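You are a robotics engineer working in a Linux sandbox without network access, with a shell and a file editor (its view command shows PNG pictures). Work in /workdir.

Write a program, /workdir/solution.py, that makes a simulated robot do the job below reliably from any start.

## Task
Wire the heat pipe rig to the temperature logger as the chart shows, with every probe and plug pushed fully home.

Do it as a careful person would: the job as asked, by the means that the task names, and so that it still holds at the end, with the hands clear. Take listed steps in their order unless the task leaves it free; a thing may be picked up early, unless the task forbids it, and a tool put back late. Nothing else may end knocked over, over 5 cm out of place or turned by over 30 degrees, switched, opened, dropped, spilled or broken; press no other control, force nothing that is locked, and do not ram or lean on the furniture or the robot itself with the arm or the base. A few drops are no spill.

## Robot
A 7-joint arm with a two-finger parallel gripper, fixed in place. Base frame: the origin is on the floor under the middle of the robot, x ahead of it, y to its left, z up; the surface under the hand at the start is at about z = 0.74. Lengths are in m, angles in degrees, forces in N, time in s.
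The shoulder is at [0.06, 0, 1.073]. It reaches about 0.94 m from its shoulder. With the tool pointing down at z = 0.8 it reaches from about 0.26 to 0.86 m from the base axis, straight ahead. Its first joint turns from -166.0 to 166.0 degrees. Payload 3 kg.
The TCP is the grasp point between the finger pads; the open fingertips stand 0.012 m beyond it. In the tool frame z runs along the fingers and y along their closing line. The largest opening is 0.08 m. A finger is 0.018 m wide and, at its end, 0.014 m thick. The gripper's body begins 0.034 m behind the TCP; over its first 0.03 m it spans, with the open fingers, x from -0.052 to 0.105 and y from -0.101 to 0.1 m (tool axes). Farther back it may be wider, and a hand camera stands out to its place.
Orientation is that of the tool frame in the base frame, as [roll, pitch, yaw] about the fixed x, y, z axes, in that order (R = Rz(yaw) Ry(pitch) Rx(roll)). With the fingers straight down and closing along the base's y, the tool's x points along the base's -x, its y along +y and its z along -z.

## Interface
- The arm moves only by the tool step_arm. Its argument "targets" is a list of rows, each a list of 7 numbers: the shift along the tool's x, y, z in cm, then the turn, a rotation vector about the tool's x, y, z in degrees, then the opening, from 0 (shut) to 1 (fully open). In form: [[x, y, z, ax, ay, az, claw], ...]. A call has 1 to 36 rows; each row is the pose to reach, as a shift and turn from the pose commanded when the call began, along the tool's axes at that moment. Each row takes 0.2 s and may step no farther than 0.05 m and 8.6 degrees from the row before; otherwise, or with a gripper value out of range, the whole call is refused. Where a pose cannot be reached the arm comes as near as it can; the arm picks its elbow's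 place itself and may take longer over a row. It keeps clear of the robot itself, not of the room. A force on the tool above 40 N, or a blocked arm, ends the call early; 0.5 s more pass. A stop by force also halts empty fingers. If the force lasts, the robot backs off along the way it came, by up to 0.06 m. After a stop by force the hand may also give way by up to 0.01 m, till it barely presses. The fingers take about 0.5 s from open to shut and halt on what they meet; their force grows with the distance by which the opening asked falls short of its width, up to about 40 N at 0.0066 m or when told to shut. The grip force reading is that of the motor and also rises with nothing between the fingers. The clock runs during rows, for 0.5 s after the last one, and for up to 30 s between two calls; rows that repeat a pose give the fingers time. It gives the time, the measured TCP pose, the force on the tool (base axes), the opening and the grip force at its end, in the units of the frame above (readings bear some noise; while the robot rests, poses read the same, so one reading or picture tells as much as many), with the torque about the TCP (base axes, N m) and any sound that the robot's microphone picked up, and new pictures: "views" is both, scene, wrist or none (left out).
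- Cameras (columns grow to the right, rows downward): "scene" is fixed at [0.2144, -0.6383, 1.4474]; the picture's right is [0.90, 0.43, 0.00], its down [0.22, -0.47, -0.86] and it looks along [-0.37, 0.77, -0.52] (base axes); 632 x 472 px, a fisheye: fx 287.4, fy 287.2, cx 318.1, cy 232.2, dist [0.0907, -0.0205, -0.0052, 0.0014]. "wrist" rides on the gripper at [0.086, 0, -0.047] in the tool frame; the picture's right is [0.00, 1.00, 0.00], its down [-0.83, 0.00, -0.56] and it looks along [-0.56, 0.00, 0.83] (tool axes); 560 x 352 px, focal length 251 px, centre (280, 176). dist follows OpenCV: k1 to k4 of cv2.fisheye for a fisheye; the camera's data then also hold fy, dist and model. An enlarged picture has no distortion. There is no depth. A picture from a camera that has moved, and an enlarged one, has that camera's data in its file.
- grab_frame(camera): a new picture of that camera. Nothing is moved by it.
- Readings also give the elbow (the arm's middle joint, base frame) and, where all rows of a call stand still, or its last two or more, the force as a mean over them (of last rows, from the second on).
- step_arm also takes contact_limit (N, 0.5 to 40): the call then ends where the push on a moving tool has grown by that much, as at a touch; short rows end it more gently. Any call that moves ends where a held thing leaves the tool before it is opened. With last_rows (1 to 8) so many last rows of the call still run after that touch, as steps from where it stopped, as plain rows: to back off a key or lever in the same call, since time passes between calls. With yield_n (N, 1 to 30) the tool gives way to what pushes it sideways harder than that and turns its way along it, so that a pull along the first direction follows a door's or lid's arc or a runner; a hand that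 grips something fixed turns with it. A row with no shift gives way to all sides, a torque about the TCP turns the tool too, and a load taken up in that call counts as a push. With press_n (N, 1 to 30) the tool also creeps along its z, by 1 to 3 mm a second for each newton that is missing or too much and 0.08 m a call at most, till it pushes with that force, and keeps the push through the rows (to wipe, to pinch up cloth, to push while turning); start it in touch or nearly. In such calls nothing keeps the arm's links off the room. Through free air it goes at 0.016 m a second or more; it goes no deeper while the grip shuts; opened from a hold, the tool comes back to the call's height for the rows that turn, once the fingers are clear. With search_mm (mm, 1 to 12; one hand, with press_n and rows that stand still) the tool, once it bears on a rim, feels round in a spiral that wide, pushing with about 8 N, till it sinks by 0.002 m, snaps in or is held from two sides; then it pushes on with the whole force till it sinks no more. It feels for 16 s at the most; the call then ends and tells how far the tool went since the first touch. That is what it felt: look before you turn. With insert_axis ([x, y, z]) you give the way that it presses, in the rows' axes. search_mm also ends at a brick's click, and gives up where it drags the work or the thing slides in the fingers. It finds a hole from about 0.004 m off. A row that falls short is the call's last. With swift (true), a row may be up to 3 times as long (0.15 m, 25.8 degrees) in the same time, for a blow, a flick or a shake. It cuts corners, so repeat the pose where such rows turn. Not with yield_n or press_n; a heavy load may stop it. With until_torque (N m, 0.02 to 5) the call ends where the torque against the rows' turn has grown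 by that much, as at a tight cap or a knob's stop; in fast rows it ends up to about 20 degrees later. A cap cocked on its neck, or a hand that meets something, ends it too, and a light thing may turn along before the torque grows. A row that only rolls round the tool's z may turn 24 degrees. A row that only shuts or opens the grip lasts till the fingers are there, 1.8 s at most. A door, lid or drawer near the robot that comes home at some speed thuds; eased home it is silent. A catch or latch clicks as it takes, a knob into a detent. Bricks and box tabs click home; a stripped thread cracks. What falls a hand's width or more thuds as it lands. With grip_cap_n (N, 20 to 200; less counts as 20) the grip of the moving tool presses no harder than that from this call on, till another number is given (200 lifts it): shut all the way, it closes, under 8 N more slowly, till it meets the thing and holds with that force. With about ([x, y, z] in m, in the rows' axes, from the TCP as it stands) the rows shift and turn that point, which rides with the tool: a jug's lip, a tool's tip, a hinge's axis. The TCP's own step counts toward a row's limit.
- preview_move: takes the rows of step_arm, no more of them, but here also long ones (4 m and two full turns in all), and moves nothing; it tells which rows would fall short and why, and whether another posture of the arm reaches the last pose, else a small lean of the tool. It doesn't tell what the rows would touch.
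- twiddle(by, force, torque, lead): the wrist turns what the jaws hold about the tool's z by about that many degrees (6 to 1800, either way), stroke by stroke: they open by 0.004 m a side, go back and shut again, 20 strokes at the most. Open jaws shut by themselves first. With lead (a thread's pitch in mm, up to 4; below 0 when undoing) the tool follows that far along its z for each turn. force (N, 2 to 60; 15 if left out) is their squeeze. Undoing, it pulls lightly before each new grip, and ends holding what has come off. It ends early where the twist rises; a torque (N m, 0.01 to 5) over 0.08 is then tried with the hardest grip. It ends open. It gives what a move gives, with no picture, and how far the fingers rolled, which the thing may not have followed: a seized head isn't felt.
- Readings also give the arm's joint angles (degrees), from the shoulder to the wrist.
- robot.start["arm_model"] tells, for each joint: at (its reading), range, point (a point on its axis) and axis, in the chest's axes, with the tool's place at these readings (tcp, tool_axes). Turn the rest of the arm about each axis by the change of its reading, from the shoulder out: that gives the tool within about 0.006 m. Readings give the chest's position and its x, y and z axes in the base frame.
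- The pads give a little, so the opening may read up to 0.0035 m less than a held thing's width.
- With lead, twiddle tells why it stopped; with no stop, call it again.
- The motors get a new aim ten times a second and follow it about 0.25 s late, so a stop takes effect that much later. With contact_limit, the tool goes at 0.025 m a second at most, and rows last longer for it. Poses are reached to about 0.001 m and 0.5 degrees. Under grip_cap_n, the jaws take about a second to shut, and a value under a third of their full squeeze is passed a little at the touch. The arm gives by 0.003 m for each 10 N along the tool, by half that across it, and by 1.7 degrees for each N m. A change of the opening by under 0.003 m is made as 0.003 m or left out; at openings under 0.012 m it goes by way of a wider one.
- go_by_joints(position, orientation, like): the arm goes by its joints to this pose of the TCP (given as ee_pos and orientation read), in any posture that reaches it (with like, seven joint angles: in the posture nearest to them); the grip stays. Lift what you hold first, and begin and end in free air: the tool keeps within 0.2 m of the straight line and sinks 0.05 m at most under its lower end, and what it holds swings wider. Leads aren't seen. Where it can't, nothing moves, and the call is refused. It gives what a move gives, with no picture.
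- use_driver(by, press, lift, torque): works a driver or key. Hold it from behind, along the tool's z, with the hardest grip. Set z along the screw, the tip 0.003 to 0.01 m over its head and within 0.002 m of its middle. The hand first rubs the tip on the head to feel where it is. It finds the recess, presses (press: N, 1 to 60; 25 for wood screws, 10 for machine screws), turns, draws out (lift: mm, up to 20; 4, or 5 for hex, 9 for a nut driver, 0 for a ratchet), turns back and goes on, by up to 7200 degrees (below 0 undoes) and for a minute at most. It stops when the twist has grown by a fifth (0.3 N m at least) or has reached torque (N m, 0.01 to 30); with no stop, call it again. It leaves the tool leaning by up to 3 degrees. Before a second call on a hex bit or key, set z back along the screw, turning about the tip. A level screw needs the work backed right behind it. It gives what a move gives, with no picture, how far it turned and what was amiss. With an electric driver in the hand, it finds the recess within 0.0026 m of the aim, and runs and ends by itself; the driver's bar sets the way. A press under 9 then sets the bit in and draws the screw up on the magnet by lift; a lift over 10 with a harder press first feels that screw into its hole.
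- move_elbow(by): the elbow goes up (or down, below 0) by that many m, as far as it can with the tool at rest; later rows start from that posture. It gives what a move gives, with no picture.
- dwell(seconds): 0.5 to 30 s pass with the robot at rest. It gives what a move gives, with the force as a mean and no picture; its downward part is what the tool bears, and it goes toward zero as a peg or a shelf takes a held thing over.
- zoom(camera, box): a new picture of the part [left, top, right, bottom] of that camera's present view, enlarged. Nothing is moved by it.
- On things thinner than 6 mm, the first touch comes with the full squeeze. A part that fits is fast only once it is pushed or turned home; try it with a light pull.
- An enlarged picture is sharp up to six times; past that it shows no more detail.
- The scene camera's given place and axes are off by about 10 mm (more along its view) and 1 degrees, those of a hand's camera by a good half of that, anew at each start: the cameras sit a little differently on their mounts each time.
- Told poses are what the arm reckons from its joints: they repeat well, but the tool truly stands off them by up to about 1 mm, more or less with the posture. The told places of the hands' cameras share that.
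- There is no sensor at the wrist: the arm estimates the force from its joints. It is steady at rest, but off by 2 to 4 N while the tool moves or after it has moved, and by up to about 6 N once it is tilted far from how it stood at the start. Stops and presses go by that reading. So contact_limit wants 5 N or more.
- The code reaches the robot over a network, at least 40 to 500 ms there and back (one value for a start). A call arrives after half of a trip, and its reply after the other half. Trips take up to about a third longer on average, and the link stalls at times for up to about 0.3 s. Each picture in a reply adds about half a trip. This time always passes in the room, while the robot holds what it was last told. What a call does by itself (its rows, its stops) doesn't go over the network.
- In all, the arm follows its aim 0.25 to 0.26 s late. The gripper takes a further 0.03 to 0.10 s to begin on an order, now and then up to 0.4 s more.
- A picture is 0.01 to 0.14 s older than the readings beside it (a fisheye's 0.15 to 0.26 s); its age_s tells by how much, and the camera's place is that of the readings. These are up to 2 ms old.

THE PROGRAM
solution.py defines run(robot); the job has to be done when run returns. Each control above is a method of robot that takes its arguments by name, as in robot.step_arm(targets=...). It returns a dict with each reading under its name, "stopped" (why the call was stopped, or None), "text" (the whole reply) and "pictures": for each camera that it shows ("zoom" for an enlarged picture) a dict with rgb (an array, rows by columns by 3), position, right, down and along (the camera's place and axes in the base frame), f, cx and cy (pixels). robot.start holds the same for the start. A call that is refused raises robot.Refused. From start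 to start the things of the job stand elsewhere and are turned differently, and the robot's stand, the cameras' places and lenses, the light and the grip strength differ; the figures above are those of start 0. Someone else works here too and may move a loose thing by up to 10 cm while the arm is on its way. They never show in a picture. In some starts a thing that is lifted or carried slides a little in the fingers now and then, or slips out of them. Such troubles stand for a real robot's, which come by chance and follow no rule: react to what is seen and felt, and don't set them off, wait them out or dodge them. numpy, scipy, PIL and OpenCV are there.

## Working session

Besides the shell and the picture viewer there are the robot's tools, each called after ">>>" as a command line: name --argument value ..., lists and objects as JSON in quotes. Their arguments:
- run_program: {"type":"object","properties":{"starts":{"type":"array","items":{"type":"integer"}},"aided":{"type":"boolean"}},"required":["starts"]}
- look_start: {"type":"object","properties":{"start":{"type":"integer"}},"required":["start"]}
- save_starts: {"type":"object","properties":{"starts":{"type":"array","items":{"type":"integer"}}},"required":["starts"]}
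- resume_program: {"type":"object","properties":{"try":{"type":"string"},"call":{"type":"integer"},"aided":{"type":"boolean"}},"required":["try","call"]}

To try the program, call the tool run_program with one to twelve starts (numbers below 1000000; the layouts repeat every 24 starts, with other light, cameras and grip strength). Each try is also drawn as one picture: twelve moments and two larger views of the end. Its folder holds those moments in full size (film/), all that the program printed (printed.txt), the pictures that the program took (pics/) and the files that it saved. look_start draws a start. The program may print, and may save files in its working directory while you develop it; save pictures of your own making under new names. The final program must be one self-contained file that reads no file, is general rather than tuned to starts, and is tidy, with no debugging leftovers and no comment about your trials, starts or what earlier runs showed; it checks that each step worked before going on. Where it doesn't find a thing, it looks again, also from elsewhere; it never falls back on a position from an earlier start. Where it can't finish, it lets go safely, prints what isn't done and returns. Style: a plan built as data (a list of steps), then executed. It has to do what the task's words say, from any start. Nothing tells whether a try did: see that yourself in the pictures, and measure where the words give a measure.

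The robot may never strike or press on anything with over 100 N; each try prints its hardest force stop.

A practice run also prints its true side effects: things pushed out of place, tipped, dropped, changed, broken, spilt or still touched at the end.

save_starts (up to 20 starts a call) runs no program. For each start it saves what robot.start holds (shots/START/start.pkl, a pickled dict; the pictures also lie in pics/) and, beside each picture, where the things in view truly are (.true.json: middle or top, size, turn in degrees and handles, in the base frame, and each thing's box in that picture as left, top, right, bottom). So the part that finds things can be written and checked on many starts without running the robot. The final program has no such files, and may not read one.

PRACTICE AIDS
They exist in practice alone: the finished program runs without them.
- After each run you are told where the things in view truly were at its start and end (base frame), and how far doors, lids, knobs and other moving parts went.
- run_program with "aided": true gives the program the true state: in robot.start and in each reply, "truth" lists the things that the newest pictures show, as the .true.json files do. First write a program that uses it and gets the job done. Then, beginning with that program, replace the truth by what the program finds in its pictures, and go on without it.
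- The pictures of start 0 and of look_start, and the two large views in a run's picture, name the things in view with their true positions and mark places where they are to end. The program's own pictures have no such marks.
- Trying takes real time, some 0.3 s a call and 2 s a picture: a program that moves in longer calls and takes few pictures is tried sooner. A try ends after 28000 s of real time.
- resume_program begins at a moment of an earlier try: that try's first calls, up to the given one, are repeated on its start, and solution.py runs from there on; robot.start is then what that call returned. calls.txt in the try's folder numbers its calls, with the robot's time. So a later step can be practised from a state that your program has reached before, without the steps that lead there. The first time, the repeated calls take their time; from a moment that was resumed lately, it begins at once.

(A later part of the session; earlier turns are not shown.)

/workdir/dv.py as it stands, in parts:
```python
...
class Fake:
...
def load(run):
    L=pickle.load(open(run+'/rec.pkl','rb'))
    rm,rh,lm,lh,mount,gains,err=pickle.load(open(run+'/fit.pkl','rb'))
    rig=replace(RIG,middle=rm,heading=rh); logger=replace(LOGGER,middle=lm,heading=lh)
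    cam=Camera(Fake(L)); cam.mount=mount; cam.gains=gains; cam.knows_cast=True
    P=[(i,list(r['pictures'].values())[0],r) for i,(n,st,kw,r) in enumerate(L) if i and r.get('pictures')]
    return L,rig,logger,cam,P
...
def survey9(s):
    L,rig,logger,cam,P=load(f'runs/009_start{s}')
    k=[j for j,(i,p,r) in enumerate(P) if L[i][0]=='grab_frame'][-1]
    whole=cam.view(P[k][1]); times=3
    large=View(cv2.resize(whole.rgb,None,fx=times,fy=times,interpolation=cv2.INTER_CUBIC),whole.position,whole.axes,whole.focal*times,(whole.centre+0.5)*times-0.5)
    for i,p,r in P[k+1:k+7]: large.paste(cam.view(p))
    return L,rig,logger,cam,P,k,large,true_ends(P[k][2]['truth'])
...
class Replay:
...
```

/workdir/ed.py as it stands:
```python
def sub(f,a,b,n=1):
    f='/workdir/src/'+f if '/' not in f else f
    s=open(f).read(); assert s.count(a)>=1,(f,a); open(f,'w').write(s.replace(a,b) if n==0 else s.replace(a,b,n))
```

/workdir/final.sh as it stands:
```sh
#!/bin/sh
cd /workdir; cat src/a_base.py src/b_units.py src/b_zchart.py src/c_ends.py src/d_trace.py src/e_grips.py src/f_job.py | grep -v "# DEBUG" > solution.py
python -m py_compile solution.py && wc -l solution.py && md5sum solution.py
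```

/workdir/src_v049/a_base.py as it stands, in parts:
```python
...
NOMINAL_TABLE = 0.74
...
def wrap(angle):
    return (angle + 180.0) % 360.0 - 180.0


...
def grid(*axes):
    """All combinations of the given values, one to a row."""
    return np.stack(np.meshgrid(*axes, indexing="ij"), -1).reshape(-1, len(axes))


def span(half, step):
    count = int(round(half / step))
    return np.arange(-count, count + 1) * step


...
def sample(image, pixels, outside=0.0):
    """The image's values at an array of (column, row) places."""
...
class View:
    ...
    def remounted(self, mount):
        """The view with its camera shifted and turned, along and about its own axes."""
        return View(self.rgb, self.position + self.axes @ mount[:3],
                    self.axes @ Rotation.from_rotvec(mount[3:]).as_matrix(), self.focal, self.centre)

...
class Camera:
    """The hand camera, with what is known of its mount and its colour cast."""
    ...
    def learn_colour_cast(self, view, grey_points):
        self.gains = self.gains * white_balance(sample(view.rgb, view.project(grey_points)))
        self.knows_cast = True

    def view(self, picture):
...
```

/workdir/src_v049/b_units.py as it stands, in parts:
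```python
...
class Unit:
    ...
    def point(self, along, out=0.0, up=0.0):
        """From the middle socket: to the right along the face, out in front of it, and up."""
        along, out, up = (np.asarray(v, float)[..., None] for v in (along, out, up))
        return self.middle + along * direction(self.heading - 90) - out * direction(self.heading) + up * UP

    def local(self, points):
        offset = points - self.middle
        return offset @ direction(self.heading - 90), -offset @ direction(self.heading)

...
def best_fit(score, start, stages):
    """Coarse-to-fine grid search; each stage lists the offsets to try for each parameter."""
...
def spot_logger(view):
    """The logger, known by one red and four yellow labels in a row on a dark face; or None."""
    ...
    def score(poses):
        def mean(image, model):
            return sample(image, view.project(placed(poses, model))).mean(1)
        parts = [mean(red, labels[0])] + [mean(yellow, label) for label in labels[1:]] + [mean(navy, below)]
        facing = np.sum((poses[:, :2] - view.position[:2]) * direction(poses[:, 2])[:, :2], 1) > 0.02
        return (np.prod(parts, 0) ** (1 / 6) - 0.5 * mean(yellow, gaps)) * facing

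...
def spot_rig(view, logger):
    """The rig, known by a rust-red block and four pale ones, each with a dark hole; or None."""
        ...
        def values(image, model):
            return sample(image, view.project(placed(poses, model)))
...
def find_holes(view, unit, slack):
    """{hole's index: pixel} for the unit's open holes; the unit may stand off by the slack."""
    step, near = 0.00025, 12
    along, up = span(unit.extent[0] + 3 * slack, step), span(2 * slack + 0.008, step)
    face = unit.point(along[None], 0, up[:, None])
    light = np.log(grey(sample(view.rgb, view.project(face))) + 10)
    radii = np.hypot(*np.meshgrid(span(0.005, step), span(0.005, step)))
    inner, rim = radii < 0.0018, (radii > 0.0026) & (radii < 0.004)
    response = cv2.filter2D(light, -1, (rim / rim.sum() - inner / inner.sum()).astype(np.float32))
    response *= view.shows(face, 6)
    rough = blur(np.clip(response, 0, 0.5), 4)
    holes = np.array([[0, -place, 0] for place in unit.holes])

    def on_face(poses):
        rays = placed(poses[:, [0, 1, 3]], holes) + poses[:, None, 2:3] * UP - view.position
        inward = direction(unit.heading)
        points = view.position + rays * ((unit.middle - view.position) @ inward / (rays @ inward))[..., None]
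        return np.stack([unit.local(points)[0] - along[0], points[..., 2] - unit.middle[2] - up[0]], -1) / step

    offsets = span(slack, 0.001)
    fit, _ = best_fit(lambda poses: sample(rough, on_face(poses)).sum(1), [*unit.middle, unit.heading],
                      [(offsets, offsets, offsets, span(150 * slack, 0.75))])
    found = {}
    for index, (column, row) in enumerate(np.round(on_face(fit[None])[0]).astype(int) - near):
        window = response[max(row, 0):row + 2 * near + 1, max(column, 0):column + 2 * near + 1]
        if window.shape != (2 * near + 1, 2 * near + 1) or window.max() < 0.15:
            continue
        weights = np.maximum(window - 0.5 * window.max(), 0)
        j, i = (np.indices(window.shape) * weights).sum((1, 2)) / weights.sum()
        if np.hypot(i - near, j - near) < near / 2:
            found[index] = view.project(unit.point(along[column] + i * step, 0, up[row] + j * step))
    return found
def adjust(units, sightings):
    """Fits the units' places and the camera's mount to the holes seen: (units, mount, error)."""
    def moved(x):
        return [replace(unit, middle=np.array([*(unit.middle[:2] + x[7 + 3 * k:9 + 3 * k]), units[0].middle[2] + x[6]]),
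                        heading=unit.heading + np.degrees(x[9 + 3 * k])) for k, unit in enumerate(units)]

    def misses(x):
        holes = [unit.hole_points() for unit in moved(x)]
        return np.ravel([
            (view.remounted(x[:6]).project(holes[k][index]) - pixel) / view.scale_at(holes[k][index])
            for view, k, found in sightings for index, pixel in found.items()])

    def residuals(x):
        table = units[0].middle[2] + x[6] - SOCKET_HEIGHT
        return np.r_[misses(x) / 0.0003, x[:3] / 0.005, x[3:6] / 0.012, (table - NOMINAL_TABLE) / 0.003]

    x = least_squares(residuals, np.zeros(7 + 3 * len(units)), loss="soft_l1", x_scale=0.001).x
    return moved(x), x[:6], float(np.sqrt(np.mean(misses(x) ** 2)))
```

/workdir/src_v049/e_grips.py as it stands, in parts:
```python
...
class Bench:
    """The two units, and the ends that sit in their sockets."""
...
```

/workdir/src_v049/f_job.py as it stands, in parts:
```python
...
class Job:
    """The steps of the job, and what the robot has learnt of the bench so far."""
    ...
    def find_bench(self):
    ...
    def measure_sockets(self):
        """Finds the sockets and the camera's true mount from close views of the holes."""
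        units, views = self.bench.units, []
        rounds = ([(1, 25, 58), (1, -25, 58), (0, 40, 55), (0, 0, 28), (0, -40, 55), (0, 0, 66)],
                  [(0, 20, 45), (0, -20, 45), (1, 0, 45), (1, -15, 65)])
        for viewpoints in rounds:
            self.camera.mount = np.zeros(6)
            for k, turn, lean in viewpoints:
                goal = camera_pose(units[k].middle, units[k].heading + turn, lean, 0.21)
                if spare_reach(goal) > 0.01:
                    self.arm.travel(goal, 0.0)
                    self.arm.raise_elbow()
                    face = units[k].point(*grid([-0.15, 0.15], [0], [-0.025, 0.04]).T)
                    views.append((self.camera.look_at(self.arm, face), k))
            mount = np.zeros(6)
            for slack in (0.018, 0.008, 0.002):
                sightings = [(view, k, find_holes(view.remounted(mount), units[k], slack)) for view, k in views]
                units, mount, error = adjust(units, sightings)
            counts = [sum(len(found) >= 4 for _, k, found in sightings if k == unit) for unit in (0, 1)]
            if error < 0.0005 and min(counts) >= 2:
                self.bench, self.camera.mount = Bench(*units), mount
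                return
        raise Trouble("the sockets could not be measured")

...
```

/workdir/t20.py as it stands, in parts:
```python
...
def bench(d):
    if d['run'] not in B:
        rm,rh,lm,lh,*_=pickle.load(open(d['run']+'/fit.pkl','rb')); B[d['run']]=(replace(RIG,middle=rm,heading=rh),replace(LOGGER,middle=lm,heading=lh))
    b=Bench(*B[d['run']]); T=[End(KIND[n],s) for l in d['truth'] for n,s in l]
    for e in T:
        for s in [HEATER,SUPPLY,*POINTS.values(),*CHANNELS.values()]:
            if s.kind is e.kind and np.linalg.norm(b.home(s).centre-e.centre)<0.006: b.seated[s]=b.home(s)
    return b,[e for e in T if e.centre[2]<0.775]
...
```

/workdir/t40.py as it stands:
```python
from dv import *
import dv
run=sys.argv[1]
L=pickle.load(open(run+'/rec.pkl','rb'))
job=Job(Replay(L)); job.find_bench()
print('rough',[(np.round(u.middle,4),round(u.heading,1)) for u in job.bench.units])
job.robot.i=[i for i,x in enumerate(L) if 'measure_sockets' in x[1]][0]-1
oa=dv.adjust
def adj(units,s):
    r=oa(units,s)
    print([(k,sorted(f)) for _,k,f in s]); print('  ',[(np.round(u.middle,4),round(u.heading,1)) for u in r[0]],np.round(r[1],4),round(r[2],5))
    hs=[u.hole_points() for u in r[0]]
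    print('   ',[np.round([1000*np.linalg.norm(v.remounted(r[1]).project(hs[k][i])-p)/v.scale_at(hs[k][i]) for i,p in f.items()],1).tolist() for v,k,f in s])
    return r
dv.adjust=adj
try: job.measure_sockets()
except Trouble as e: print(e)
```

```bash
cd /workdir && python - <<'E'
import json
for f in ('scene','wrist'):
    T=json.load(open(f'shots/100/pics/000_{f}.true.json'))
    T=T if isinstance(T,list) else T.get('things',T)
    for t in T:
        if 'rig' in t['name'] or 'logger' in t['name']: print(t)
E
cat > t41.py <<'E'
# rough pose against the fitted pose, over all recorded runs
from dv import *
seen=set()
for run in sorted(glob.glob('runs/0[1-9]*_start*'),reverse=True):
    s=run.split('start')[1]
    if s in seen or not os.path.exists(run+'/rec.pkl'): continue
    try:
        L=pickle.load(open(run+'/rec.pkl','rb'))
        idx=[i for i,x in enumerate(L) if 'measure_sockets' in x[1]]
        if not idx: continue
        seen.add(s)
        os.makedirs('cal',exist_ok=True)
        pickle.dump(L[:idx[-1]+1],open(f'cal/{s}.pkl','wb'))
    except Exception as e: print(run,e)
print(len(seen))
E
time python t41.py; du -sh cal
```

```text
68
426M	cal
real	0m6.735s
user	0m1.595s
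sys	0m3.651s
```

```bash
cd /workdir && python - <<'E'
import json
for f in ('scene','wrist'):
    T=json.load(open(f'shots/100/pics/000_{f}.true.json'))
    print(str(T)[:1500])
E
cat > t42.py <<'E'
from dv import *
import dv
for f in sorted(glob.glob('cal/*.pkl'),key=lambda f:int(f[4:-4])):
    L=pickle.load(open(f,'rb'))
    try:
        job=Job(Replay(L)); job.find_bench()
        rough=job.bench.units
        job.robot.i=[i for i,x in enumerate(L) if 'measure_sockets' in x[1]][0]-1
        job.measure_sockets()
    except Exception as e:
        print(f,'FAIL',repr(e)); continue
    out=[]
    for a,b in zip(rough,job.bench.units):
        out+=[*np.round(np.array(b.local(a.middle))*1000).astype(int).tolist(),round(float(wrap(a.heading-b.heading)),1)]
    print(f[4:-4],out,'rel',round(float(wrap(job.bench.rig.heading-job.bench.logger.heading)),1),np.round(job.camera.mount[:3]*1000,1),np.round(np.degrees(job.camera.mount[3:]),1),round(job.bench.rig.middle[2],4),flush=True)
E
time python t42.py | cut -c1-200
```

```text
{'time_s': 0.0, 'things': [{'name': 'heater lead', 'centre': [0.653, 0.313, 0.743], 'corners': [[0.823, 0.148, 0.748], [0.482, 0.478, 0.748], [0.482, 0.478, 0.748], [0.823, 0.148, 0.748]], 'top_z': 0.748, 'box': [345, 310, 400, 409]}, {'name': 'red plug', 'centre': [0.466, 0.493, 0.748], 'size': [0.016, 0.016, 0.05], 'yaw': 46.0, 'tilt': 90, 'foot_top_z': [0.74, 0.756], 'box': [335, 408, 346, 423]}, {'name': 'red plug', 'centre': [0.84, 0.132, 0.748], 'size': [0.016, 0.016, 0.05], 'yaw': -134.0, 'tilt': 90, 'foot_top_z': [0.74, 0.756]}, {'name': 'thermocouple lead', 'centre': [0.665, 0.182, 0.743], 'corners': [[0.506, 0.358, 0.748], [0.506, 0.358, 0.748], [0.823, 0.005, 0.748], [0.823, 0.005, 0.748]], 'top_z': 0.748, 'box': [382, 304, 431, 391]}, {'name':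 'steel probe', 'centre': [0.49, 0.377, 0.748], 'size': [0.016, 0.016, 0.054], 'yaw': 42.0, 'tilt': 90, 'foot_top_z': [0.74, 0.756], 'box': [373, 391, 385, 405]}, {'name': 'yellow plug', 'centre': [0.84, -0.013, 0.748], 'size': [0.024, 0.016, 0.054], 'yaw': -138.0, 'tilt': 90, 'foot_top_z': [0.74, 0.756], 'box': [428, 297, 436, 305]}, {'name': 'thermocouple lead', 'centre': [0.529, 0.269, 0.743], 'corners': [[0.392, 0.462, 0.748], [0.392, 0.462, 0.748], [0.667, 0.076, 0.748], [0.667, 0.076, 0.748]], 'top_z': 0.748, 'box': [361, 333, 438, 436]}, {'name': 'steel probe', 'centre': [0.378, 0.483, 0.748], 'size': [0.016, 0.016, 0.054], 'yaw': 35.0, 'tilt': 90, 'foot_top_z': [0.74, 0.756], 'box': [348, 436, 362, 453]}, {'name': 'ye
{'time_s': 0.0, 'things': [{'name': 'heater lead', 'centre': [0.653, 0.313, 0.743], 'corners': [[0.823, 0.148, 0.748], [0.482, 0.478, 0.748], [0.482, 0.478, 0.748], [0.823, 0.148, 0.748]], 'top_z': 0.748, 'box': [384, 161, 560, 261]}, {'name': 'red plug', 'centre': [0.466, 0.493, 0.748], 'size': [0.016, 0.016, 0.05], 'yaw': 46.0, 'tilt': 90, 'foot_top_z': [0.74, 0.756]}, {'name': 'red plug', 'centre': [0.84, 0.132, 0.748], 'size': [0.016, 0.016, 0.05], 'yaw': -134.0, 'tilt': 90, 'foot_top_z': [0.74, 0.756], 'box': [367, 258, 385, 271]}, {'name': 'thermocouple lead', 'centre': [0.665, 0.182, 0.743], 'corners': [[0.506, 0.358, 0.748], [0.506, 0.358, 0.748], [0.823, 0.005, 0.748], [0.823, 0.005, 0.748]], 'top_z': 0.748, 'box': [325, 142, 550, 260]}, {'name': 'steel probe', 'centre': [0.49, 0.377, 0.748], 'size': [0.016, 0.016, 0.054], 'yaw': 42.0, 'tilt': 90, 'foot_top_z': [0.74, 0.756], 'box': [548, 130, 560, 144]}, {'name': 'yellow plug', 'centre': [0.84, -0.013, 0.748], 'size': [0.024, 0.016, 0.054], 'yaw': -138.0, 'tilt': 90, 'foot_top_z': [0.74, 0.756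], 'box': [306, 257, 326, 271]}, {'name': 'thermocouple lead', 'centre': [0.529, 0.269, 0.743], 'corners': [[0.392, 0.462, 0.748], [0.392, 0.462, 0.748], [0.667, 0.076, 0.748], [0.667, 0.076, 0.748]], 'top_z': 0.748, 'box': [367, 119, 560, 212]}, {'name': 'steel probe', 'centre': [0.378, 0.483, 0.748], 'size': [0.016, 0.016, 0.054], 'yaw': 35.0, 'tilt': 90, 'foot_top_z': [0.74, 0.756]}, {'name': 'yellow plug', 'centre': [0.681,
0 [1, -4, 0.4, 8, -1, -1.4] rel 0.0 [3.2 3.7 6.3] [ 0.8  0.1 -0.2] 0.7818
2 [5, 5, -0.8, -5, 9, 0.2] rel 0.0 [-0.1  3.4 -6.9] [-0.2 -0.  -0.3] 0.7817
3 [-11, -4, 2.0, 6, -1, -0.5] rel 0.0 [ 1.5 -3.  17.1] [-0.  -0.5  0.1] 0.7818
4 [7, 3, -0.4, 5, -2, 0.6] rel -0.0 [ 3.   3.4 -4.8] [0.3 0.2 0.2] 0.7822
7 [7, -11, -0.9, 8, -10, -0.6] rel 0.0 [-2.6 -9.3 -7.8] [-0.5  0.9 -0.1] 0.7824
8 [-9, -1, 1.9, 4, -4, -1.4] rel 0.0 [-3.2  0.4 15.7] [ 0.3 -0.1  0.3] 0.7823
9 [7, 3, -1.0, 2, 5, -0.4] rel 0.0 [ 1.3 -1.8 -3.2] [-0.5  0.4 -0.4] 0.7807
11 [-6, -6, -0.5, -6, -3, -0.0] rel -0.0 [-3.8 -0.2 -6.2] [ 0.3 -0.3 -0.5] 0.7824
13 [-9, 4, 0.2, -6, 8, -0.1] rel -0.0 [ 1.  -0.7  8.5] [-0.6 -1.1 -0.5] 0.7823
14 [6, 1, -0.8, 0, 1, 1.4] rel -0.0 [ 2.2 -0.3 -7.5] [-0.1  0.1  0.1] 0.7812
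16 [-1, -5, -0.4, -3, -5, -1.1] rel -0.0 [-5.3 -1.4 -5.7] [0.4 0.3 0.1] 0.7815
17 [7, -2, -0.5, 1, -4, 0.5] rel -0.0 [  4.   -3.4 -10.8] [-0.1  0.1  0.5] 0.7822
20 [-14, -5, 0.8, -3, -3, -1.7] rel -0.0 [-5.  -5.2  9.5] [-0.3 -0.3 -0.5] 0.7821
21 [-11, -11, 0.5, 1, -8, -0.8] rel -0.0 [-6.4 -3.5  7.7] [ 0.5  0.3 -0.3] 0.7817
22 [-7, -1, 0.4, -4, 0, 0.1] rel -0.0 [-2.3  1.2  2.9] [ 0.  -0.3 -0.2] 0.7832
23 [-4, 7, -1.5, -7, 8, 0.7] rel -0.0 [-5.2  6.6  0.5] [ 0.2 -0.1 -0.3] 0.7821
24 [-6, 3, 1.2, -2, 0, -0.1] rel -0.0 [-0.2  3.5  7.8] [ 0.5 -0.4  0.4] 0.7816
25 [0, 0, -1.3, -5, 9, -0.8] rel -0.0 [ 1.2  1.7 -1.3] [-0.1 -0.2 -1.1] 0.7812
26 [1, 5, -0.2, -7, 0, 2.3] rel -0.0 [-2.5 -0.2 -9.1] [-0.2 -0.1  0.6] 0.7819
27 [-9, -6, 0.3, -4, -2, -0.9] rel -0.0 [-2.7 -4.1  4.2] [-0.2 -0.3 -0.6] 0.7817
28 [6, -5, -0.8, 6, -3, -0.2] rel 0.0 [ 1.5 -5.6 -3.7] [-0.2  0.5 -0.4] 0.7803
29 [9, -4, -0.3, 11, -3, -0.7] rel 0.0 [ 3.8 -4.  -0.7] [-0.3  0.7 -0.1] 0.7819
30 [-1, -3, -0.6, 2, 2, -0.9] rel -0.0 [ 1.5 -1.7  1. ] [-0.2 -0.1 -0.8] 0.7815
31 [-6, -8, 1.9, 8, -12, -0.9] rel -0.0 [ 1.9 -6.4  9.4] [ 0.2 -0.2  0.4] 0.7814
32 [-6, -5, 1.1, 2, -8, 0.6] rel -0.0 [-2.8 -4.8  5.2] [0.  0.1 0.5] 0.7816
33 [9, 3, -1.1, 5, 5, 0.7] rel -0.0 [ 3.6  3.8 -4.6] [ 0.2  0.3 -0.2] 0.7814
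34 [-3, 1, 0.1, 0, -1, -0.4] rel -0.1 [-1.7 -0.8  3.7] [-0.2  0.   0. ] 0.7828
35 [3, -9, 0.5, 7, -12, -0.0] rel -0.0 [-0.2 -5.5 -0.6] [0.3 0.5 0.5] 0.7815
36 [-2, -8, 1.0, 5, -13, 1.5] rel -0.0 [ 4.1 -4.4  0.7] [ 0.1 -0.2  0.4] 0.782
37 [-1, 0, 0.2, -1, 2, 0.7] rel -0.0 [ 0.7 -2.8  2.3] [-0.3 -0.1  0.1] 0.7807
38 [2, -3, 0.0, 5, -2, -0.0] rel -0.0 [ 6.5 -0.4  1.7] [ 0.1 -0.3 -0.2] 0.7815
39 [-1, 7, 0.5, -1, 3, 0.8] rel 0.1 [-1.9  1.1  4.7] [-0.2 -0.   0.4] 0.7814
40 [-8, 2, 0.4, 2, 1, -0.1] rel -0.0 [-3.8  2.1 10.9] [ 0.2 -0.  -0.1] 0.7816
41 [13, 3, -1.0, 9, 2, 0.8] rel 0.0 [ 5.4 -0.6 -2.8] [-0.2  0.6 -0. ] 0.7811
42 [2, -2, -1.7, -15, 2, 1.5] rel -0.0 [ -0.4   2.5 -20.8] [ 0.2 -0.5 -0.4] 0.7826
43 [9, 4, -0.0, 8, -3, 0.4] rel -0.1 [ 4.5  1.1 -2.9] [0.1 0.4 0.5] 0.7822
44 [-1, 8, 0.5, 4, 8, -0.8] rel 0.0 [ 1.6  2.7 12.8] [-0.3  0.  -0.1] 0.7817
45 [-4, 2, -1.5, -6, 6, 0.0] rel 0.0 [-0.3 -2.  -0.4] [-0.4 -0.3 -0.4] 0.7812
46 [8, -3, -0.7, 6, 2, -0.4] rel 0.0 [ 2.  -2.6 -2.3] [-0.3  0.4 -0.2] 0.7822
47 [1, 2, -0.0, 0, -4, 1.0] rel 0.0 [ 1.7  0.9 -1.9] [ 0.4 -0.1  0.4] 0.7813
48 [-2, 5, -0.2, -3, 8, 0.1] rel 0.0 [-5.1  3.9  6.4] [ 0.   0.4 -0.1] 0.7818
49 [-3, -12, -0.2, -2, -11, -0.2] rel -0.0 [-1.6 -3.6 -7.7] [ 0.6 -0.  -0.2] 0.7814
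53 [-4, -10, 2.0, 6, -17, 0.2] rel -0.0 [ 0.2 -6.   1.5] [ 0.4 -0.2  0.8] 0.7821
54 [-4, -6, 0.4, 6, -7, -0.6] rel -0.0 [-3.6  0.7  6.6] [ 0.4  0.3 -0.5] 0.7802
56 [7, 11, -1.6, -7, 12, 0.7] rel -0.0 [ 0.3  3.8 -8.6] [-0.4 -0.1 -0.2] 0.7812
57 [-4, -8, -0.4, 4, -4, -0.4] rel -0.0 [-3.5  0.3  3.1] [ 0.5  0.5 -0.3] 0.7828
58 [0, -5, -0.3, -1, 1, -0.6] rel -0.0 [ 2.7  1.9 -1.6] [ 0.4 -0.3 -0.5] 0.7823
59 [-1, -1, 0.6, 3, -5, 0.6] rel 0.0 [ 7.5 -4.1  3.3] [-0.2 -0.7  0.2] 0.7814
60 [-1, -2, -0.3, 2, 2, -0.8] rel -0.0 [-0.1 -0.8  4. ] [-0.1  0.2 -0.5] 0.782
61 [-3, -8, 0.6, 1, -8, -0.1] rel -0.0 [ 1.  -6.   0.1] [-0.  -0.3  0.2] 0.7815
62 [8, 2, -0.7, 10, 5, 0.1] rel 0.0 [10.3  1.9  4.8] [-0.1 -0.1 -0.3] 0.7817
63 [-6, 2, 0.2, -3, 4, -0.8] rel 0.0 [-2.7 -0.1  4.6] [-0.2 -0.2 -0.2] 0.7816
66 [-4, 3, -0.9, -8, 8, -0.1] rel 0.0 [-3.3 -1.1 -0.9] [-0.5 -0.3 -0.7] 0.781
67 [7, 12, 0.0, 6, 10, -0.7] rel -0.0 [2.1 3.9 9.5] [-0.3  0.5  0.2] 0.7816
69 [3, -1, -0.9, 0, 2, 0.9] rel 0.0 [ 1.3  1.7 -5.2] [ 0.1 -0.1 -0.1] 0.7819
71 [2, -8, -1.4, 0, -4, 0.6] rel 0.0 [ -4.   -4.1 -11.3] [ 0.   0.6 -0.4] 0.7818
73 [0, 5, 0.7, -2, 0, 0.7] rel -0.0 [ 0.2 -3.3  1. ] [-0.6 -0.3  0.4] 0.7817
78 [0, 3, -0.7, -1, 1, 0.8] rel 0.0 [ 0.9  0.4 -0.2] [-0.  -0.3  0.1] 0.7815
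82 [2, 10, -0.3, 5, 10, -0.6] rel 0.0 [0.9 5.2 9.4] [-0.3  0.2  0.2] 0.7828
84 [-4, 5, 0.1, -5, -1, 1.3] rel 0.0 [-2.8  3.4  1.7] [ 0.4 -0.3  0.4] 0.7806
95 [9, 8, -1.1, -5, 4, 1.2] rel -0.0 [  1.9   4.1 -14.4] [0.1 0.1 0.3] 0.7817
97 [8, -2, -0.9, 2, -3, -0.1] rel -0.0 [  5.4  -0.6 -10.9] [0.1 0.  0.1] 0.7818
98 [3, -11, -0.2, 7, -5, -1.7] rel -0.0 [ 6.8 -2.9 -2.4] [ 0.4 -0.  -0.5] 0.7824
99 [14, 2, -2.5, -2, 10, 0.5] rel -0.0 [  5.2   2.9 -16. ] [-0.   0.3 -0.8] 0.7818
cal/100.pkl FAIL Trouble('the sockets could not be measured')
101 [5, 12, -2.1, -9, 15, -0.1] rel 0.1 [ 0.2  3.5 -7.2] [-0.9 -0.2 -0.5] 0.782
103 [3, 10, -1.2, -3, 15, 0.5] rel -0.0 [-1.1  4.6 -0.1] [-0.4  0.3 -0.4] 0.7818
106 [-5, -1, 0.2, -5, 0, 0.7] rel -0.0 [-3.6 -1.7  0.4] [-0.2 -0.2 -0.1] 0.781
real	5m20.600s
user	4m31.666s
sys	0m40.940s
```

```bash
cd /workdir && python - <<'E'
import json
T=json.load(open(f'shots/100/pics/000_scene.true.json'))
for t in T['things']: 
    if 'plug' not in t['name'] and 'lead' not in t['name'] and 'probe' not in t['name']: print(str(t)[:260])
E
sed 's/for slack in (0.018, 0.008, 0.002)/for slack in (0.03, 0.008, 0.002)/' -i src/f_job.py; time python t40.py runs/049_start100 | cut -c1-400; sed 's/for slack in (0.03, 0.008, 0.002)/for slack in (0.018, 0.008, 0.002)/' -i src/f_job.py
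```

```text
rough [(array([0.5707, 0.4537, 0.782 ]), np.float64(47.8)), (array([0.8323, 0.1876, 0.782 ]), np.float64(42.8))]
[(1, [0, 1, 2, 3, 4, 5, 6, 7, 8]), (1, [0, 1, 2, 3, 4, 5, 6, 7, 8]), (0, [0, 1, 3, 4]), (0, [0, 1, 2, 3, 4]), (0, [0, 1, 2, 3]), (0, [0, 1, 2, 3, 4])]
   [(array([0.5793, 0.4314, 0.7833]), np.float64(45.0)), (array([0.8229, 0.1872, 0.7833]), np.float64(45.0))] [-0.006  -0.003   0.0205  0.0064 -0.0005 -0.0044] 0.007
    [[0.2, 0.3, 0.2, 0.2, 0.3, 0.2, 0.2, 0.2, 0.2], [0.5, 0.4, 0.4, 0.4, 0.4, 0.3, 0.3, 0.3, 0.3], [33.8, 27.2, 20.9, 34.7], [0.1, 0.1, 0.1, 0.1, 0.1], [0.3, 0.3, 0.3, 0.3], [0.4, 0.3, 0.4, 0.6, 0.8]]
[(1, [0, 1, 2, 3, 4, 5, 6, 7, 8]), (1, [0, 1, 2, 3, 4, 5, 6, 7, 8]), (0, [0, 1, 2, 3, 4]), (0, [0, 1, 2, 3, 4]), (0, [0, 1, 2, 3]), (0, [0, 1, 2, 3, 4])]
   [(array([0.5796, 0.4305, 0.7822]), np.float64(44.9)), (array([0.8236, 0.1867, 0.7822]), np.float64(44.9))] [-0.0069 -0.0039  0.0212  0.0056 -0.0004 -0.0034] 0.00015
    [[0.1, 0.1, 0.1, 0.1, 0.1, 0.1, 0.1, 0.2, 0.2], [0.2, 0.1, 0.1, 0.2, 0.2, 0.2, 0.2, 0.2, 0.2], [0.3, 0.3, 0.3, 0.2, 0.1], [0.0, 0.0, 0.0, 0.1, 0.2], [0.3, 0.5, 0.4, 0.5], [0.3, 0.1, 0.2, 0.1, 0.1]]
[(1, [0, 1, 2, 3, 4, 5, 6, 7, 8]), (1, [0, 1, 2, 3, 4, 5, 6, 7, 8]), (0, [0, 1, 2, 3, 4]), (0, [0, 1, 2, 3, 4]), (0, [0, 1, 2, 3]), (0, [0, 1, 2, 3, 4])]
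   [(array([0.5796, 0.4305, 0.7822]), np.float64(44.9)), (array([0.8236, 0.1867, 0.7822]), np.float64(44.9))] [-0.0069 -0.0039  0.0212  0.0056 -0.0004 -0.0034] 0.00015
    [[0.1, 0.1, 0.1, 0.1, 0.1, 0.1, 0.1, 0.2, 0.2], [0.2, 0.1, 0.1, 0.2, 0.2, 0.2, 0.2, 0.2, 0.2], [0.3, 0.3, 0.3, 0.2, 0.1], [0.0, 0.1, 0.0, 0.1, 0.2], [0.3, 0.4, 0.4, 0.5], [0.2, 0.1, 0.2, 0.1, 0.1]]
real	0m17.687s
user	0m13.274s
sys	0m4.071s
```

```bash
cd /workdir && python - <<'E'
from ed import sub
sub('b_units.py','''    offsets = span(slack, 0.001)
    fit, _ = best_fit(lambda poses: sample(rough, on_face(poses)).sum(1), [*unit.middle, unit.heading],
                      [(offsets, offsets, offsets, span(150 * slack, 0.75))])
''','''    fit, _ = best_fit(lambda poses: sample(rough, on_face(poses)).sum(1), [*unit.middle, unit.heading],
                      [(span(slack, 0.002),) * 3 + (span(150 * slack, 1.5),),
                       (span(0.002, 0.0005),) * 3 + (span(1, 0.5),)])
''')
sub('b_units.py','''    along, up = span(unit.extent[0] + 3 * slack, step), span(2 * slack + 0.008, step)
''','''    along, up = span(unit.extent[0] + 3 * slack, step), span(2 * slack + 0.012, step)
''')
sub('b_units.py','''    return moved(x), x[:6], float(np.sqrt(np.mean(misses(x) ** 2)))
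''','''    return moved(x), x[:6], float(np.sqrt(np.mean(misses(x) ** 2)))


def measure(units, views):
    """The units and the camera's mount as the close views show them, or None.

    The logger's holes are the harder to mistake, so they alone give the first guess at the mount.
    """
    mount = np.zeros(6)
    for used, slack in (((1,), 0.034), ((0, 1), 0.03), ((0, 1), 0.008), ((0, 1), 0.002)):
        sightings = [(view, k, find_holes(view.remounted(mount), units[k], slack)) for view, k in views if k in used]
        units, mount, error = adjust(units, sightings)
    counts = [sum(len(found) >= 4 for _, k, found in sightings if k == unit) for unit in (0, 1)]
    return (units, mount) if error < 0.0005 and min(counts) >= 2 else None
''')
sub('f_job.py','''            self.camera.mount = np.zeros(6)
            for k, turn''','''            for k, turn''')
sub('f_job.py','''            mount = np.zeros(6)
            for slack in (0.018, 0.008, 0.002):
                sightings = [(view, k, find_holes(view.remounted(mount), units[k], slack)) for view, k in views]
                units, mount, error = adjust(units, sightings)
            counts = [sum(len(found) >= 4 for _, k, found in sightings if k == unit) for unit in (0, 1)]
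            if error < 0.0005 and min(counts) >= 2:
                self.bench, self.camera.mount = Bench(*units), mount
                return
''','''            measured = measure(units, views)
            if measured:
                self.bench, self.camera.mount = Bench(*measured[0]), measured[1]
                return
''')
E
time python t40.py runs/049_start100 | cut -c1-400
cat > t43.py <<'E'
# robustness of find_bench/read_chart/measure_sockets against larger mount errors
from dv import *
import dv, copy, time, io, contextlib
part=int(sys.argv[1]); rng=np.random.default_rng(int(sys.argv[2])+part)
fs=sorted(glob.glob('cal/*.pkl'),key=lambda f:int(f[4:-4]))[part::2]
def go(L):
    job=Job(Replay(L)); job.find_bench()
    rough=job.bench.units
    job.robot.i=[i for i,x in enumerate(L) if 'measure_sockets' in x[1]][0]-1
    job.measure_sockets()
    return job,rough
for f in fs:
    L=pickle.load(open(f,'rb'))
    try: ref,_=go(L)
    except Exception as e: print(f,'BASEFAIL',repr(e),flush=True); continue
    want=np.r_[rng.normal(0,0.006,2),rng.choice([-1,1])*rng.uniform(0.022,0.03),rng.normal(0,0.01,3)]
    extra=ref.camera.mount-want
    for x in L:
        for n,p in (x[3].get('pictures') or {}).items():
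            if n=='scene': continue
            A=np.stack([p['right'],p['down'],p['along']],1); p['position']=np.array(p['position'])+A@extra[:3]
            A=A@Rotation.from_rotvec(extra[3:]).as_matrix(); p['right'],p['down'],p['along']=A.T
    try: job,rough=go(L)
    except Exception as e: print(f,'FAIL',np.round(want*1000),repr(e),flush=True); continue
    out=[]
    for a,b in zip(rough,job.bench.units):
        out+=[*np.round(np.array(b.local(a.middle))*1000).astype(int).tolist(),round(float(wrap(a.heading-b.heading)),1)]
    print(f[4:-4],np.round(want*1000),out,[round(1000*float(np.linalg.norm(a.middle-b.middle)),1) for a,b in zip(ref.bench.units,job.bench.units)],flush=True)
E
(OMP_NUM_THREADS=1 python t43.py 0 1 > v/o0.txt 2>&1 &  OMP_NUM_THREADS=1 python t43.py 1 1 > v/o1.txt 2>&1; wait); cat v/o0.txt v/o1.txt | cut -c1-170
```

```text
rough [(array([0.5707, 0.4537, 0.782 ]), np.float64(47.8)), (array([0.8323, 0.1876, 0.782 ]), np.float64(42.8))]
[(1, [0, 1, 2, 3, 4, 5, 6, 7, 8]), (1, [0, 1, 2, 3, 4, 5, 6, 7, 8])]
   [(array([0.7209, 0.5358, 0.784 ]), np.float64(46.7)), (array([0.8235, 0.1865, 0.784 ]), np.float64(44.6))] [-0.0062 -0.0028  0.0201  0.0047 -0.0047  0.    ] 6e-05
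    [[0.0, 0.0, 0.0, 0.0, 0.1, 0.0, 0.0, 0.1, 0.1], [0.2, 0.0, 0.0, 0.1, 0.1, 0.1, 0.1, 0.0, 0.0]]
[(1, [0, 1, 2, 3, 4, 5, 6, 7, 8]), (1, [0, 1, 2, 3, 4, 5, 6, 7, 8]), (0, [1, 2, 3, 4]), (0, [2, 4]), (0, [1, 2, 3, 4]), (0, [0, 1, 2, 4])]
   [(array([0.6792, 0.5033, 0.8071]), np.float64(56.9)), (array([0.8231, 0.1866, 0.8071]), np.float64(45.7))] [-0.0061  0.0134  0.0075 -0.0148 -0.0027 -0.0185] 0.00897
    [[0.5, 0.1, 0.1, 0.1, 0.1, 0.1, 0.1, 0.2, 0.3], [1.2, 0.8, 0.7, 0.4, 0.4, 0.9, 1.1, 1.9, 2.2], [15.0, 0.0, 15.8, 30.1], [34.5, 25.2], [10.2, 4.3, 1.1, 3.1], [5.6, 14.1, 23.5, 31.9]]
[(1, [0, 1, 2, 3, 4, 5, 6, 7, 8]), (1, [1, 2, 3, 4, 5, 6, 7, 8]), (0, [3, 4]), (0, [2]), (0, [0, 1, 2]), (0, [0, 1])]
   [(array([0.6828, 0.4933, 0.746 ]), np.float64(44.5)), (array([0.8236, 0.1865, 0.746 ]), np.float64(41.5))] [ 0.0029 -0.035   0.0393  0.0064 -0.0533  0.0274] 0.00355
    [[0.1, 0.1, 0.1, 0.1, 0.0, 0.1, 0.1, 0.2, 0.2], [0.5, 0.4, 0.1, 0.1, 0.1, 0.1, 0.3, 0.4], [13.8, 16.1], [0.4], [1.6, 2.4, 1.6], [8.6, 9.8]]
[(1, [0, 1, 2, 3, 4, 5, 6, 7, 8]), (1, [0, 1, 2, 3, 4, 5, 6, 7, 8]), (0, [1, 2]), (0, [2]), (0, [1, 2, 4]), (0, [1, 4])]
   [(array([0.6826, 0.4981, 0.7459]), np.float64(46.3)), (array([0.8236, 0.1863, 0.7459]), np.float64(43.4))] [-0.0026 -0.0352  0.0399  0.0056 -0.0246  0.0104] 0.001
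    [[0.2, 0.1, 0.1, 0.1, 0.1, 0.1, 0.1, 0.2, 0.2], [0.3, 0.1, 0.1, 0.1, 0.1, 0.0, 0.1, 0.1, 0.2], [2.4, 3.8], [2.7], [1.7, 0.7, 1.9], [4.1, 0.3]]
cal/0.pkl FAIL [  2.   5. -30.   9.   4.  -5.] Trouble('the arm was held up (out of reach)')
cal/3.pkl BASEFAIL IndexError('list index out of range')
cal/7.pkl BASEFAIL IndexError('list index out of range')
cal/9.pkl BASEFAIL IndexError('list index out of range')
cal/13.pkl BASEFAIL IndexError('list index out of range')
cal/16.pkl FAIL [  3.   2. -22.   0.   5.  -7.] IndexError('list index out of range')
cal/20.pkl FAIL [ -1.  -3. -23.  -3.  -8.  -3.] Trouble('the arm was held up (out of reach)')
cal/22.pkl FAIL [  0.  -2. -26.  10. -27. -19.] IndexError('list index out of range')
cal/24.pkl FAIL [ -1.  -3.  30.  -1.  21. -11.] IndexError('list index out of range')
cal/26.pkl BASEFAIL IndexError('list index out of range')
cal/28.pkl FAIL [ -2.  12. -29.   7.  -5. -16.] IndexError('list index out of range')
cal/30.pkl BASEFAIL IndexError('list index out of range')
cal/32.pkl BASEFAIL IndexError('list index out of range')
cal/34.pkl FAIL [ 1.  1. 27. -1. -9. -1.] IndexError('list index out of range')
cal/36.pkl BASEFAIL IndexError('list index out of range')
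cal/38.pkl FAIL [ 1.  0. 23.  6.  9.  3.] Trouble('the arm was held up (out of reach)')
cal/40.pkl FAIL [ -5.   4. -23. -11.   9.  -0.] IndexError('list index out of range')
cal/42.pkl BASEFAIL IndexError('list index out of range')
cal/44.pkl BASEFAIL IndexError('list index out of range')
cal/46.pkl FAIL [ -7.  -2. -22.   3. -10. -11.] IndexError('list index out of range')
cal/48.pkl FAIL [  1.  -3.  28. -16.   3.  12.] IndexError('list index out of range')
cal/53.pkl FAIL [-2. -5. 27.  3.  9. -3.] IndexError('list index out of range')
cal/56.pkl BASEFAIL IndexError('list index out of range')
cal/58.pkl FAIL [ -9.  -1. -24.   2. -16. -12.] IndexError('list index out of range')
cal/60.pkl BASEFAIL IndexError('list index out of range')
cal/62.pkl BASEFAIL IndexError('list index out of range')
cal/66.pkl BASEFAIL IndexError('list index out of range')
69 [ 5.  4. 23. -0.  4.  5.] [2, 8, 1.6, 15, 6, 0.1] [55.0, 0.1]
cal/73.pkl FAIL [  5.   2.  24.  11. -23.  -1.] IndexError('list index out of range')
cal/82.pkl FAIL [  0.  -9. -27.  -7.   9.  -1.] Trouble('the arm was held up (out of reach)')
cal/95.pkl BASEFAIL IndexError('list index out of range')
cal/98.pkl BASEFAIL IndexError('list index out of range')
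cal/100.pkl BASEFAIL IndexError('list index out of range')
cal/103.pkl BASEFAIL IndexError('list index out of range')
cal/2.pkl BASEFAIL IndexError('list index out of range')
cal/4.pkl FAIL [  1.  -3. -23.  18.  11.  -3.] IndexError('list index out of range')
cal/8.pkl BASEFAIL IndexError('list index out of range')
cal/11.pkl FAIL [ 5.  2. 27. 10. -3. -3.] Trouble('the arm was held up (out of reach)')
cal/14.pkl BASEFAIL IndexError('list index out of range')
cal/17.pkl FAIL [ -5.   3. -30.  -6.   1.  -9.] IndexError('list index out of range')
cal/21.pkl BASEFAIL IndexError('list index out of range')
cal/23.pkl BASEFAIL IndexError('list index out of range')
cal/25.pkl BASEFAIL IndexError('list index out of range')
cal/27.pkl FAIL [  5.   1.  29.   4. -10.   8.] Trouble('the arm was held up (out of reach)')
cal/29.pkl FAIL [ 12. -10.  23.   8.   1.  11.] IndexError('list index out of range')
cal/31.pkl BASEFAIL IndexError('list index out of range')
cal/33.pkl BASEFAIL IndexError('list index out of range')
cal/35.pkl BASEFAIL IndexError('list index out of range')
cal/37.pkl FAIL [  4.   1. -25.  -2.   9. -11.] Trouble('the arm was held up (out of reach)')
cal/39.pkl BASEFAIL IndexError('list index out of range')
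cal/41.pkl FAIL [ -3.   1. -29. -11.  -6.  10.] IndexError('list index out of range')
cal/43.pkl BASEFAIL IndexError('list index out of range')
cal/45.pkl BASEFAIL IndexError('list index out of range')
cal/47.pkl FAIL [ -1.   8.  23.  11.  10. -14.] IndexError('list index out of range')
cal/49.pkl BASEFAIL IndexError('list index out of range')
cal/54.pkl BASEFAIL IndexError('list index out of range')
cal/57.pkl BASEFAIL IndexError('list index out of range')
cal/59.pkl BASEFAIL IndexError('list index out of range')
cal/61.pkl FAIL [  1.   7. -30.  24.   3.  -3.] IndexError('list index out of range')
cal/63.pkl FAIL [ -5.   4. -23.  -2.  -1.   6.] Trouble('the arm was held up (out of reach)')
cal/67.pkl FAIL [-6. -9. 27.  1. 15. -0.] IndexError('list index out of range')
cal/71.pkl FAIL [ -4.   3. -26. -13.  -9.  18.] Trouble('the arm was held up (out of reach)')
cal/78.pkl FAIL [ 2.  2. 29.  9. -1. -8.] IndexError('list index out of range')
cal/84.pkl BASEFAIL IndexError('list index out of range')
cal/97.pkl FAIL [ -1.  -5. -23.  11.  11.  -8.] IndexError('list index out of range')
cal/99.pkl BASEFAIL IndexError('list index out of range')
cal/101.pkl BASEFAIL IndexError('list index out of range')
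cal/106.pkl BASEFAIL IndexError('list index out of range')Traceback (most recent call last):
  File "/workdir/t40.py", line 16, in <module>
    try: job.measure_sockets()
         ~~~~~~~~~~~~~~~~~~~^^
  File "<string>", line 1364, in measure_sockets
  File "<string>", line 377, in travel
  File "<string>", line 416, in unwind
  File "/workdir/dv.py", line 42, in call
    while s.L[s.i][0]!=name: s.i+=1
          ~~~^^^^^
IndexError: list index out of range

real	0m6.094s
user	0m5.297s
sys	0m0.842s
```

```bash
cd /workdir && python - <<'E'
from ed import sub
sub('b_units.py','''        return np.r_[misses(x) / 0.0003, x[:3] / 0.005, x[3:6] / 0.012, (table - NOMINAL_TABLE) / 0.003]
''','''        return np.r_[misses(x) / 0.0003, x[:3] / 0.005, x[3:6] / 0.012, (table - NOMINAL_TABLE) / 0.003, x[7:] / 0.05]
''')
sub('b_units.py','''    counts = [sum(len(found) >= 4 for _, k, found in sightings if k == unit) for unit in (0, 1)]
    return (units, mount) if error < 0.0005 and min(counts) >= 2 else None
''','''    for index, unit in enumerate(units):
        seen = [found for _, k, found in sightings if k == index and len(found) >= 4]
        if len(seen) < 2 or len(set().union(*seen)) < len(unit.holes):
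            return None
    return (units, mount) if error < 0.0005 else None
''')
E
cat > t43.py <<'E'
# robustness of spotting and measuring against larger mount errors
from dv import *
import dv, copy, time, io, contextlib
part=int(sys.argv[1]); rng=np.random.default_rng(int(sys.argv[2])+part)
fs=sorted(glob.glob('cal/*.pkl'),key=lambda f:int(f[4:-4]))[part::2]
def go(L):
    cam=Camera(Fake(L))
    pic=lambda x:list(x[3]['pictures'].values())[0]
    over=[x for x in L if 'find_bench' in x[1] and x[0]=='grab_frame'][-1]
    view=cam.view(pic(over)); logger=spot_logger(view); rig=spot_rig(view,logger)
    b=Bench(rig,logger); cam.learn_colour_cast(view,b.point(*grid(span(0.25, 0.01), 0.1 + span(0.08, 0.01)).T))
    views=[]
    for x in L:
        if 'measure_sockets' in x[1] and x[0]=='zoom':
            v=cam.view(pic(x)); views.append((v,int(np.argmin([np.linalg.norm(u.middle-v.position) for u in b.units]))))
    return b.units,measure(b.units,views[:6])
for f in fs:
    L=pickle.load(open(f,'rb'))
    try:
        _,ref=go(L); assert ref
    except Exception as e: print(f,'BASEFAIL',repr(e),flush=True); continue
    want=np.r_[rng.normal(0,0.006,2),rng.choice([-1,1])*rng.uniform(0.022,0.03),rng.normal(0,0.01,3)]
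    extra=ref[1]-want
    for x in L:
        for n,p in (x[3].get('pictures') or {}).items():
            if n=='scene': continue
            A=np.stack([p['right'],p['down'],p['along']],1); p['position']=np.array(p['position'])+A@extra[:3]
            A=A@Rotation.from_rotvec(extra[3:]).as_matrix(); p['right'],p['down'],p['along']=A.T
    try: rough,got=go(L)
    except Exception as e: print(f,'SPOTFAIL',np.round(want*1000),repr(e),flush=True); continue
    out=[]
    for a,b in zip(rough,ref[0]):
        out+=[*np.round(np.array(b.local(a.middle))*1000).astype(int).tolist(),round(float(wrap(a.heading-b.heading)),1)]
    print(f[4:-4],np.round(want*1000),out,got and [round(1000*float(np.linalg.norm(a.middle-b.middle)),1) for a,b in zip(ref[0],got[0])],flush=True)
E
(OMP_NUM_THREADS=1 python t43.py 0 1 > v/o0.txt 2>&1 &  OMP_NUM_THREADS=1 python t43.py 1 1 > v/o1.txt 2>&1; wait); cat v/o0.txt v/o1.txt | cut -c1-170
```

```text
0 [  2.   5. -30.   9.   4.  -5.] [29, -52, 3.9, -10, 4, 0.9] None
3 [  3.   2. -22.   0.   5.  -7.] [18, 0, -3.0, -7, 4, 0.2] [0.1, 0.1]
7 [ -1.  -3. -23.  -3.  -8.  -3.] [4, -4, -1.1, -12, -2, 1.7] [0.0, 0.1]
cal/9.pkl BASEFAIL AssertionError()
13 [  0.  -2. -26.  10. -27. -19.] [-7, -15, -1.8, -21, -6, 2.2] None
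16 [ -1.  -3.  30.  -1.  21. -11.] [-4, -4, 1.4, 20, 1, -4.1] [0.0, 0.0]
cal/20.pkl SPOTFAIL [ -2.  12. -29.   7.  -5. -16.] AttributeError("'NoneType' object has no attribute 'middle'")
22 [ 1.  1. 27. -1. -9. -1.] [-18, 0, 1.6, 6, 1, -1.4] [0.0, 0.0]
24 [ 1.  0. 23.  6.  9.  3.] [-5, -1, 1.9, 13, -1, -1.6] [0.0, 0.0]
26 [ -5.   4. -23. -11.   9.  -0.] [26, -38, -0.2, -15, 14, 1.5] None
28 [ -7.  -2. -22.   3. -10. -11.] [-5, -3, -2.0, -23, 4, 1.3] None
30 [  1.  -3.  28. -16.   3.  12.] [-6, 12, 2.6, 13, 1, -2.4] [0.0, 0.0]
32 [-2. -5. 27.  3.  9. -3.] [-43, -67, 0.9, 16, -9, -3.2] None
34 [ -9.  -1. -24.   2. -16. -12.] [-10, -7, -1.6, -27, -3, 0.3] [0.1, 0.1]
36 [ 5.  4. 23. -0.  4.  5.] [1, 7, 1.5, 15, 2, -1.5] [0.1, 0.1]
38 [  5.   2.  24.  11. -23.  -1.] [-16, -4, 1.3, 4, -3, -1.5] [0.0, 0.0]
40 [  0.  -9. -27.  -7.   9.  -1.] [13, -11, -1.9, -4, -9, -0.1] [0.0, 0.0]
cal/42.pkl BASEFAIL AssertionError()
44 [  4.   7.  24. -15.  18.  -1.] [9, 22, -0.0, 14, 22, -0.8] [0.0, 0.0]
46 [-4.  1. 28.  9.  0.  0.] [-18, -8, 3.8, 9, -2, -3.4] [0.0, 0.0]
cal/48.pkl SPOTFAIL [ -4.   3.  27.  15. -15. -25.] AttributeError("'NoneType' object has no attribute 'middle'")
53 [  4.  15. -23. -13.   6.  -8.] [39, -22, 0.2, -12, 34, 0.2] None
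56 [ -3.  -2. -28.   3.  -2.  -8.] [5, -5, -2.6, -15, -1, 1.4] [0.0, 0.0]
58 [ -2.  -6.  26. -11. -11.  15.] [-17, 2, 2.7, 5, -7, -1.3] [0.1, 0.1]
cal/60.pkl BASEFAIL AssertionError()
cal/62.pkl BASEFAIL AssertionError()
cal/66.pkl BASEFAIL AssertionError()
69 [ -0.  -0. -24.  -2.   4.   3.] [-3, -22, 0.9, -9, 2, 2.4] [0.0, 0.0]
73 [ -7.   5.  24. -11.  -9.  -4.] [-14, 16, 0.5, -6, 17, -0.1] [0.0, 0.0]
82 [10. -7. 30. -0.  9. -2.] [-4, -14, 2.9, 34, -12, -2.8] None
cal/95.pkl BASEFAIL AssertionError()
cal/98.pkl BASEFAIL AssertionError()
100 [ -4.   1. -30.   7.  20.   2.] [7, -24, -0.2, -8, -3, 1.6] [0.1, 0.1]
cal/103.pkl SPOTFAIL [ -4.  -1.  25.  -0.   2. -17.] AttributeError("'NoneType' object has no attribute 'middle'")
cal/2.pkl BASEFAIL AssertionError()
4 [  1.  -3. -23.  18.  11.  -3.] [8, -18, -2.4, 4, -17, 0.6] [0.0, 0.0]
cal/8.pkl SPOTFAIL [ 5.  2. 27. 10. -3. -3.] AttributeError("'NoneType' object has no attribute 'middle'")
11 [ -5.   3. -30.  -6.   1.  -9.] [22, -44, 2.0, -20, 9, 2.2] None
14 [  5.   1.  29.   4. -10.   8.] [-10, 2, 2.1, 11, -1, -1.6] [0.0, 0.0]
17 [ 12. -10.  23.   8.   1.  11.] [-5, -20, 2.0, 33, -26, -1.0] None
cal/21.pkl BASEFAIL AssertionError()
cal/23.pkl BASEFAIL AssertionError()
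cal/25.pkl BASEFAIL AssertionError()
27 [  4.   1. -25.  -2.   9. -11.] [4, -24, -0.4, -5, 5, -0.2] [0.1, 0.1]
29 [ -3.   1. -29. -11.  -6.  10.] [23, -39, 0.5, -20, 8, 2.3] None
cal/31.pkl BASEFAIL AssertionError()
cal/33.pkl BASEFAIL AssertionError()
35 [ -1.   8.  23.  11.  10. -14.] [-6, 0, 0.5, 11, 7, -2.3] None
cal/37.pkl SPOTFAIL [  1.   7. -30.  24.   3.  -3.] AttributeError("'NoneType' object has no attribute 'middle'")
39 [ -5.   4. -23.  -2.  -1.   6.] [-8, -13, -0.2, -18, 7, 1.6] [0.0, 0.0]
41 [-6. -9. 27.  1. 15. -0.] [-16, -17, 0.7, 17, -15, -2.2] None
cal/43.pkl SPOTFAIL [ -4.   3. -26. -13.  -9.  18.] AttributeError("'NoneType' object has no attribute 'middle'")
45 [ 2.  2. 29.  9. -1. -8.] [-15, -6, 3.5, 13, 0, -2.2] [0.0, 0.0]
47 [ -1.  -5. -23.  11.  11.  -8.] [7, -15, -1.8, -4, -13, 0.3] None
49 [ 9. -4. 25. -2.  0. -4.] [-5, -5, 2.8, 17, -1, -2.4] [0.0, 0.0]
cal/54.pkl SPOTFAIL [ -4.  -4. -24. -16.  -3.   4.] AttributeError("'NoneType' object has no attribute 'middle'")
cal/57.pkl BASEFAIL AssertionError()
59 [  5.   4.  27.  -5.  19. -10.] [7, 8, 0.4, 20, 14, -2.4] [0.0, 0.0]
61 [  6.  -6. -29. -20.   9.  -2.] [37, -46, -0.4, -4, 3, 1.4] None
63 [-6. 10. 24. -7. -0. -2.] [-9, 21, 0.2, -5, 22, -0.8] [0.0, 0.0]
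67 [  4.   5. -26.  -5.  -5. -13.] [-1, -17, -1.0, -15, 15, 1.5] None
71 [-4. -1. 28. -8.  6. -4.] [-8, 6, 0.8, 6, 10, -0.9] [0.0, 0.0]
78 [12. -0. 29. -9. -8.  2.] [3, 10, 1.5, 17, 8, -1.5] [0.0, 0.0]
cal/84.pkl BASEFAIL AssertionError()
97 [-2.  2. 30. -9. 17. -3.] [-1, 10, 0.9, 14, 9, -3.1] [0.0, 0.0]
99 [  7.  -8. -23.  -9.  -5.   0.] [11, -7, -1.0, -5, -5, 0.5] [0.0, 0.0]
101 [ -2.   2.  23.  -1. -14.  -8.] [-18, 0, 0.1, 1, 3, -2.3] [0.1, 0.1]
106 [ -1. -13. -30.  -2.  -3.   9.] [5, -15, -0.6, -9, -20, 1.4] [0.0, 0.0]
```

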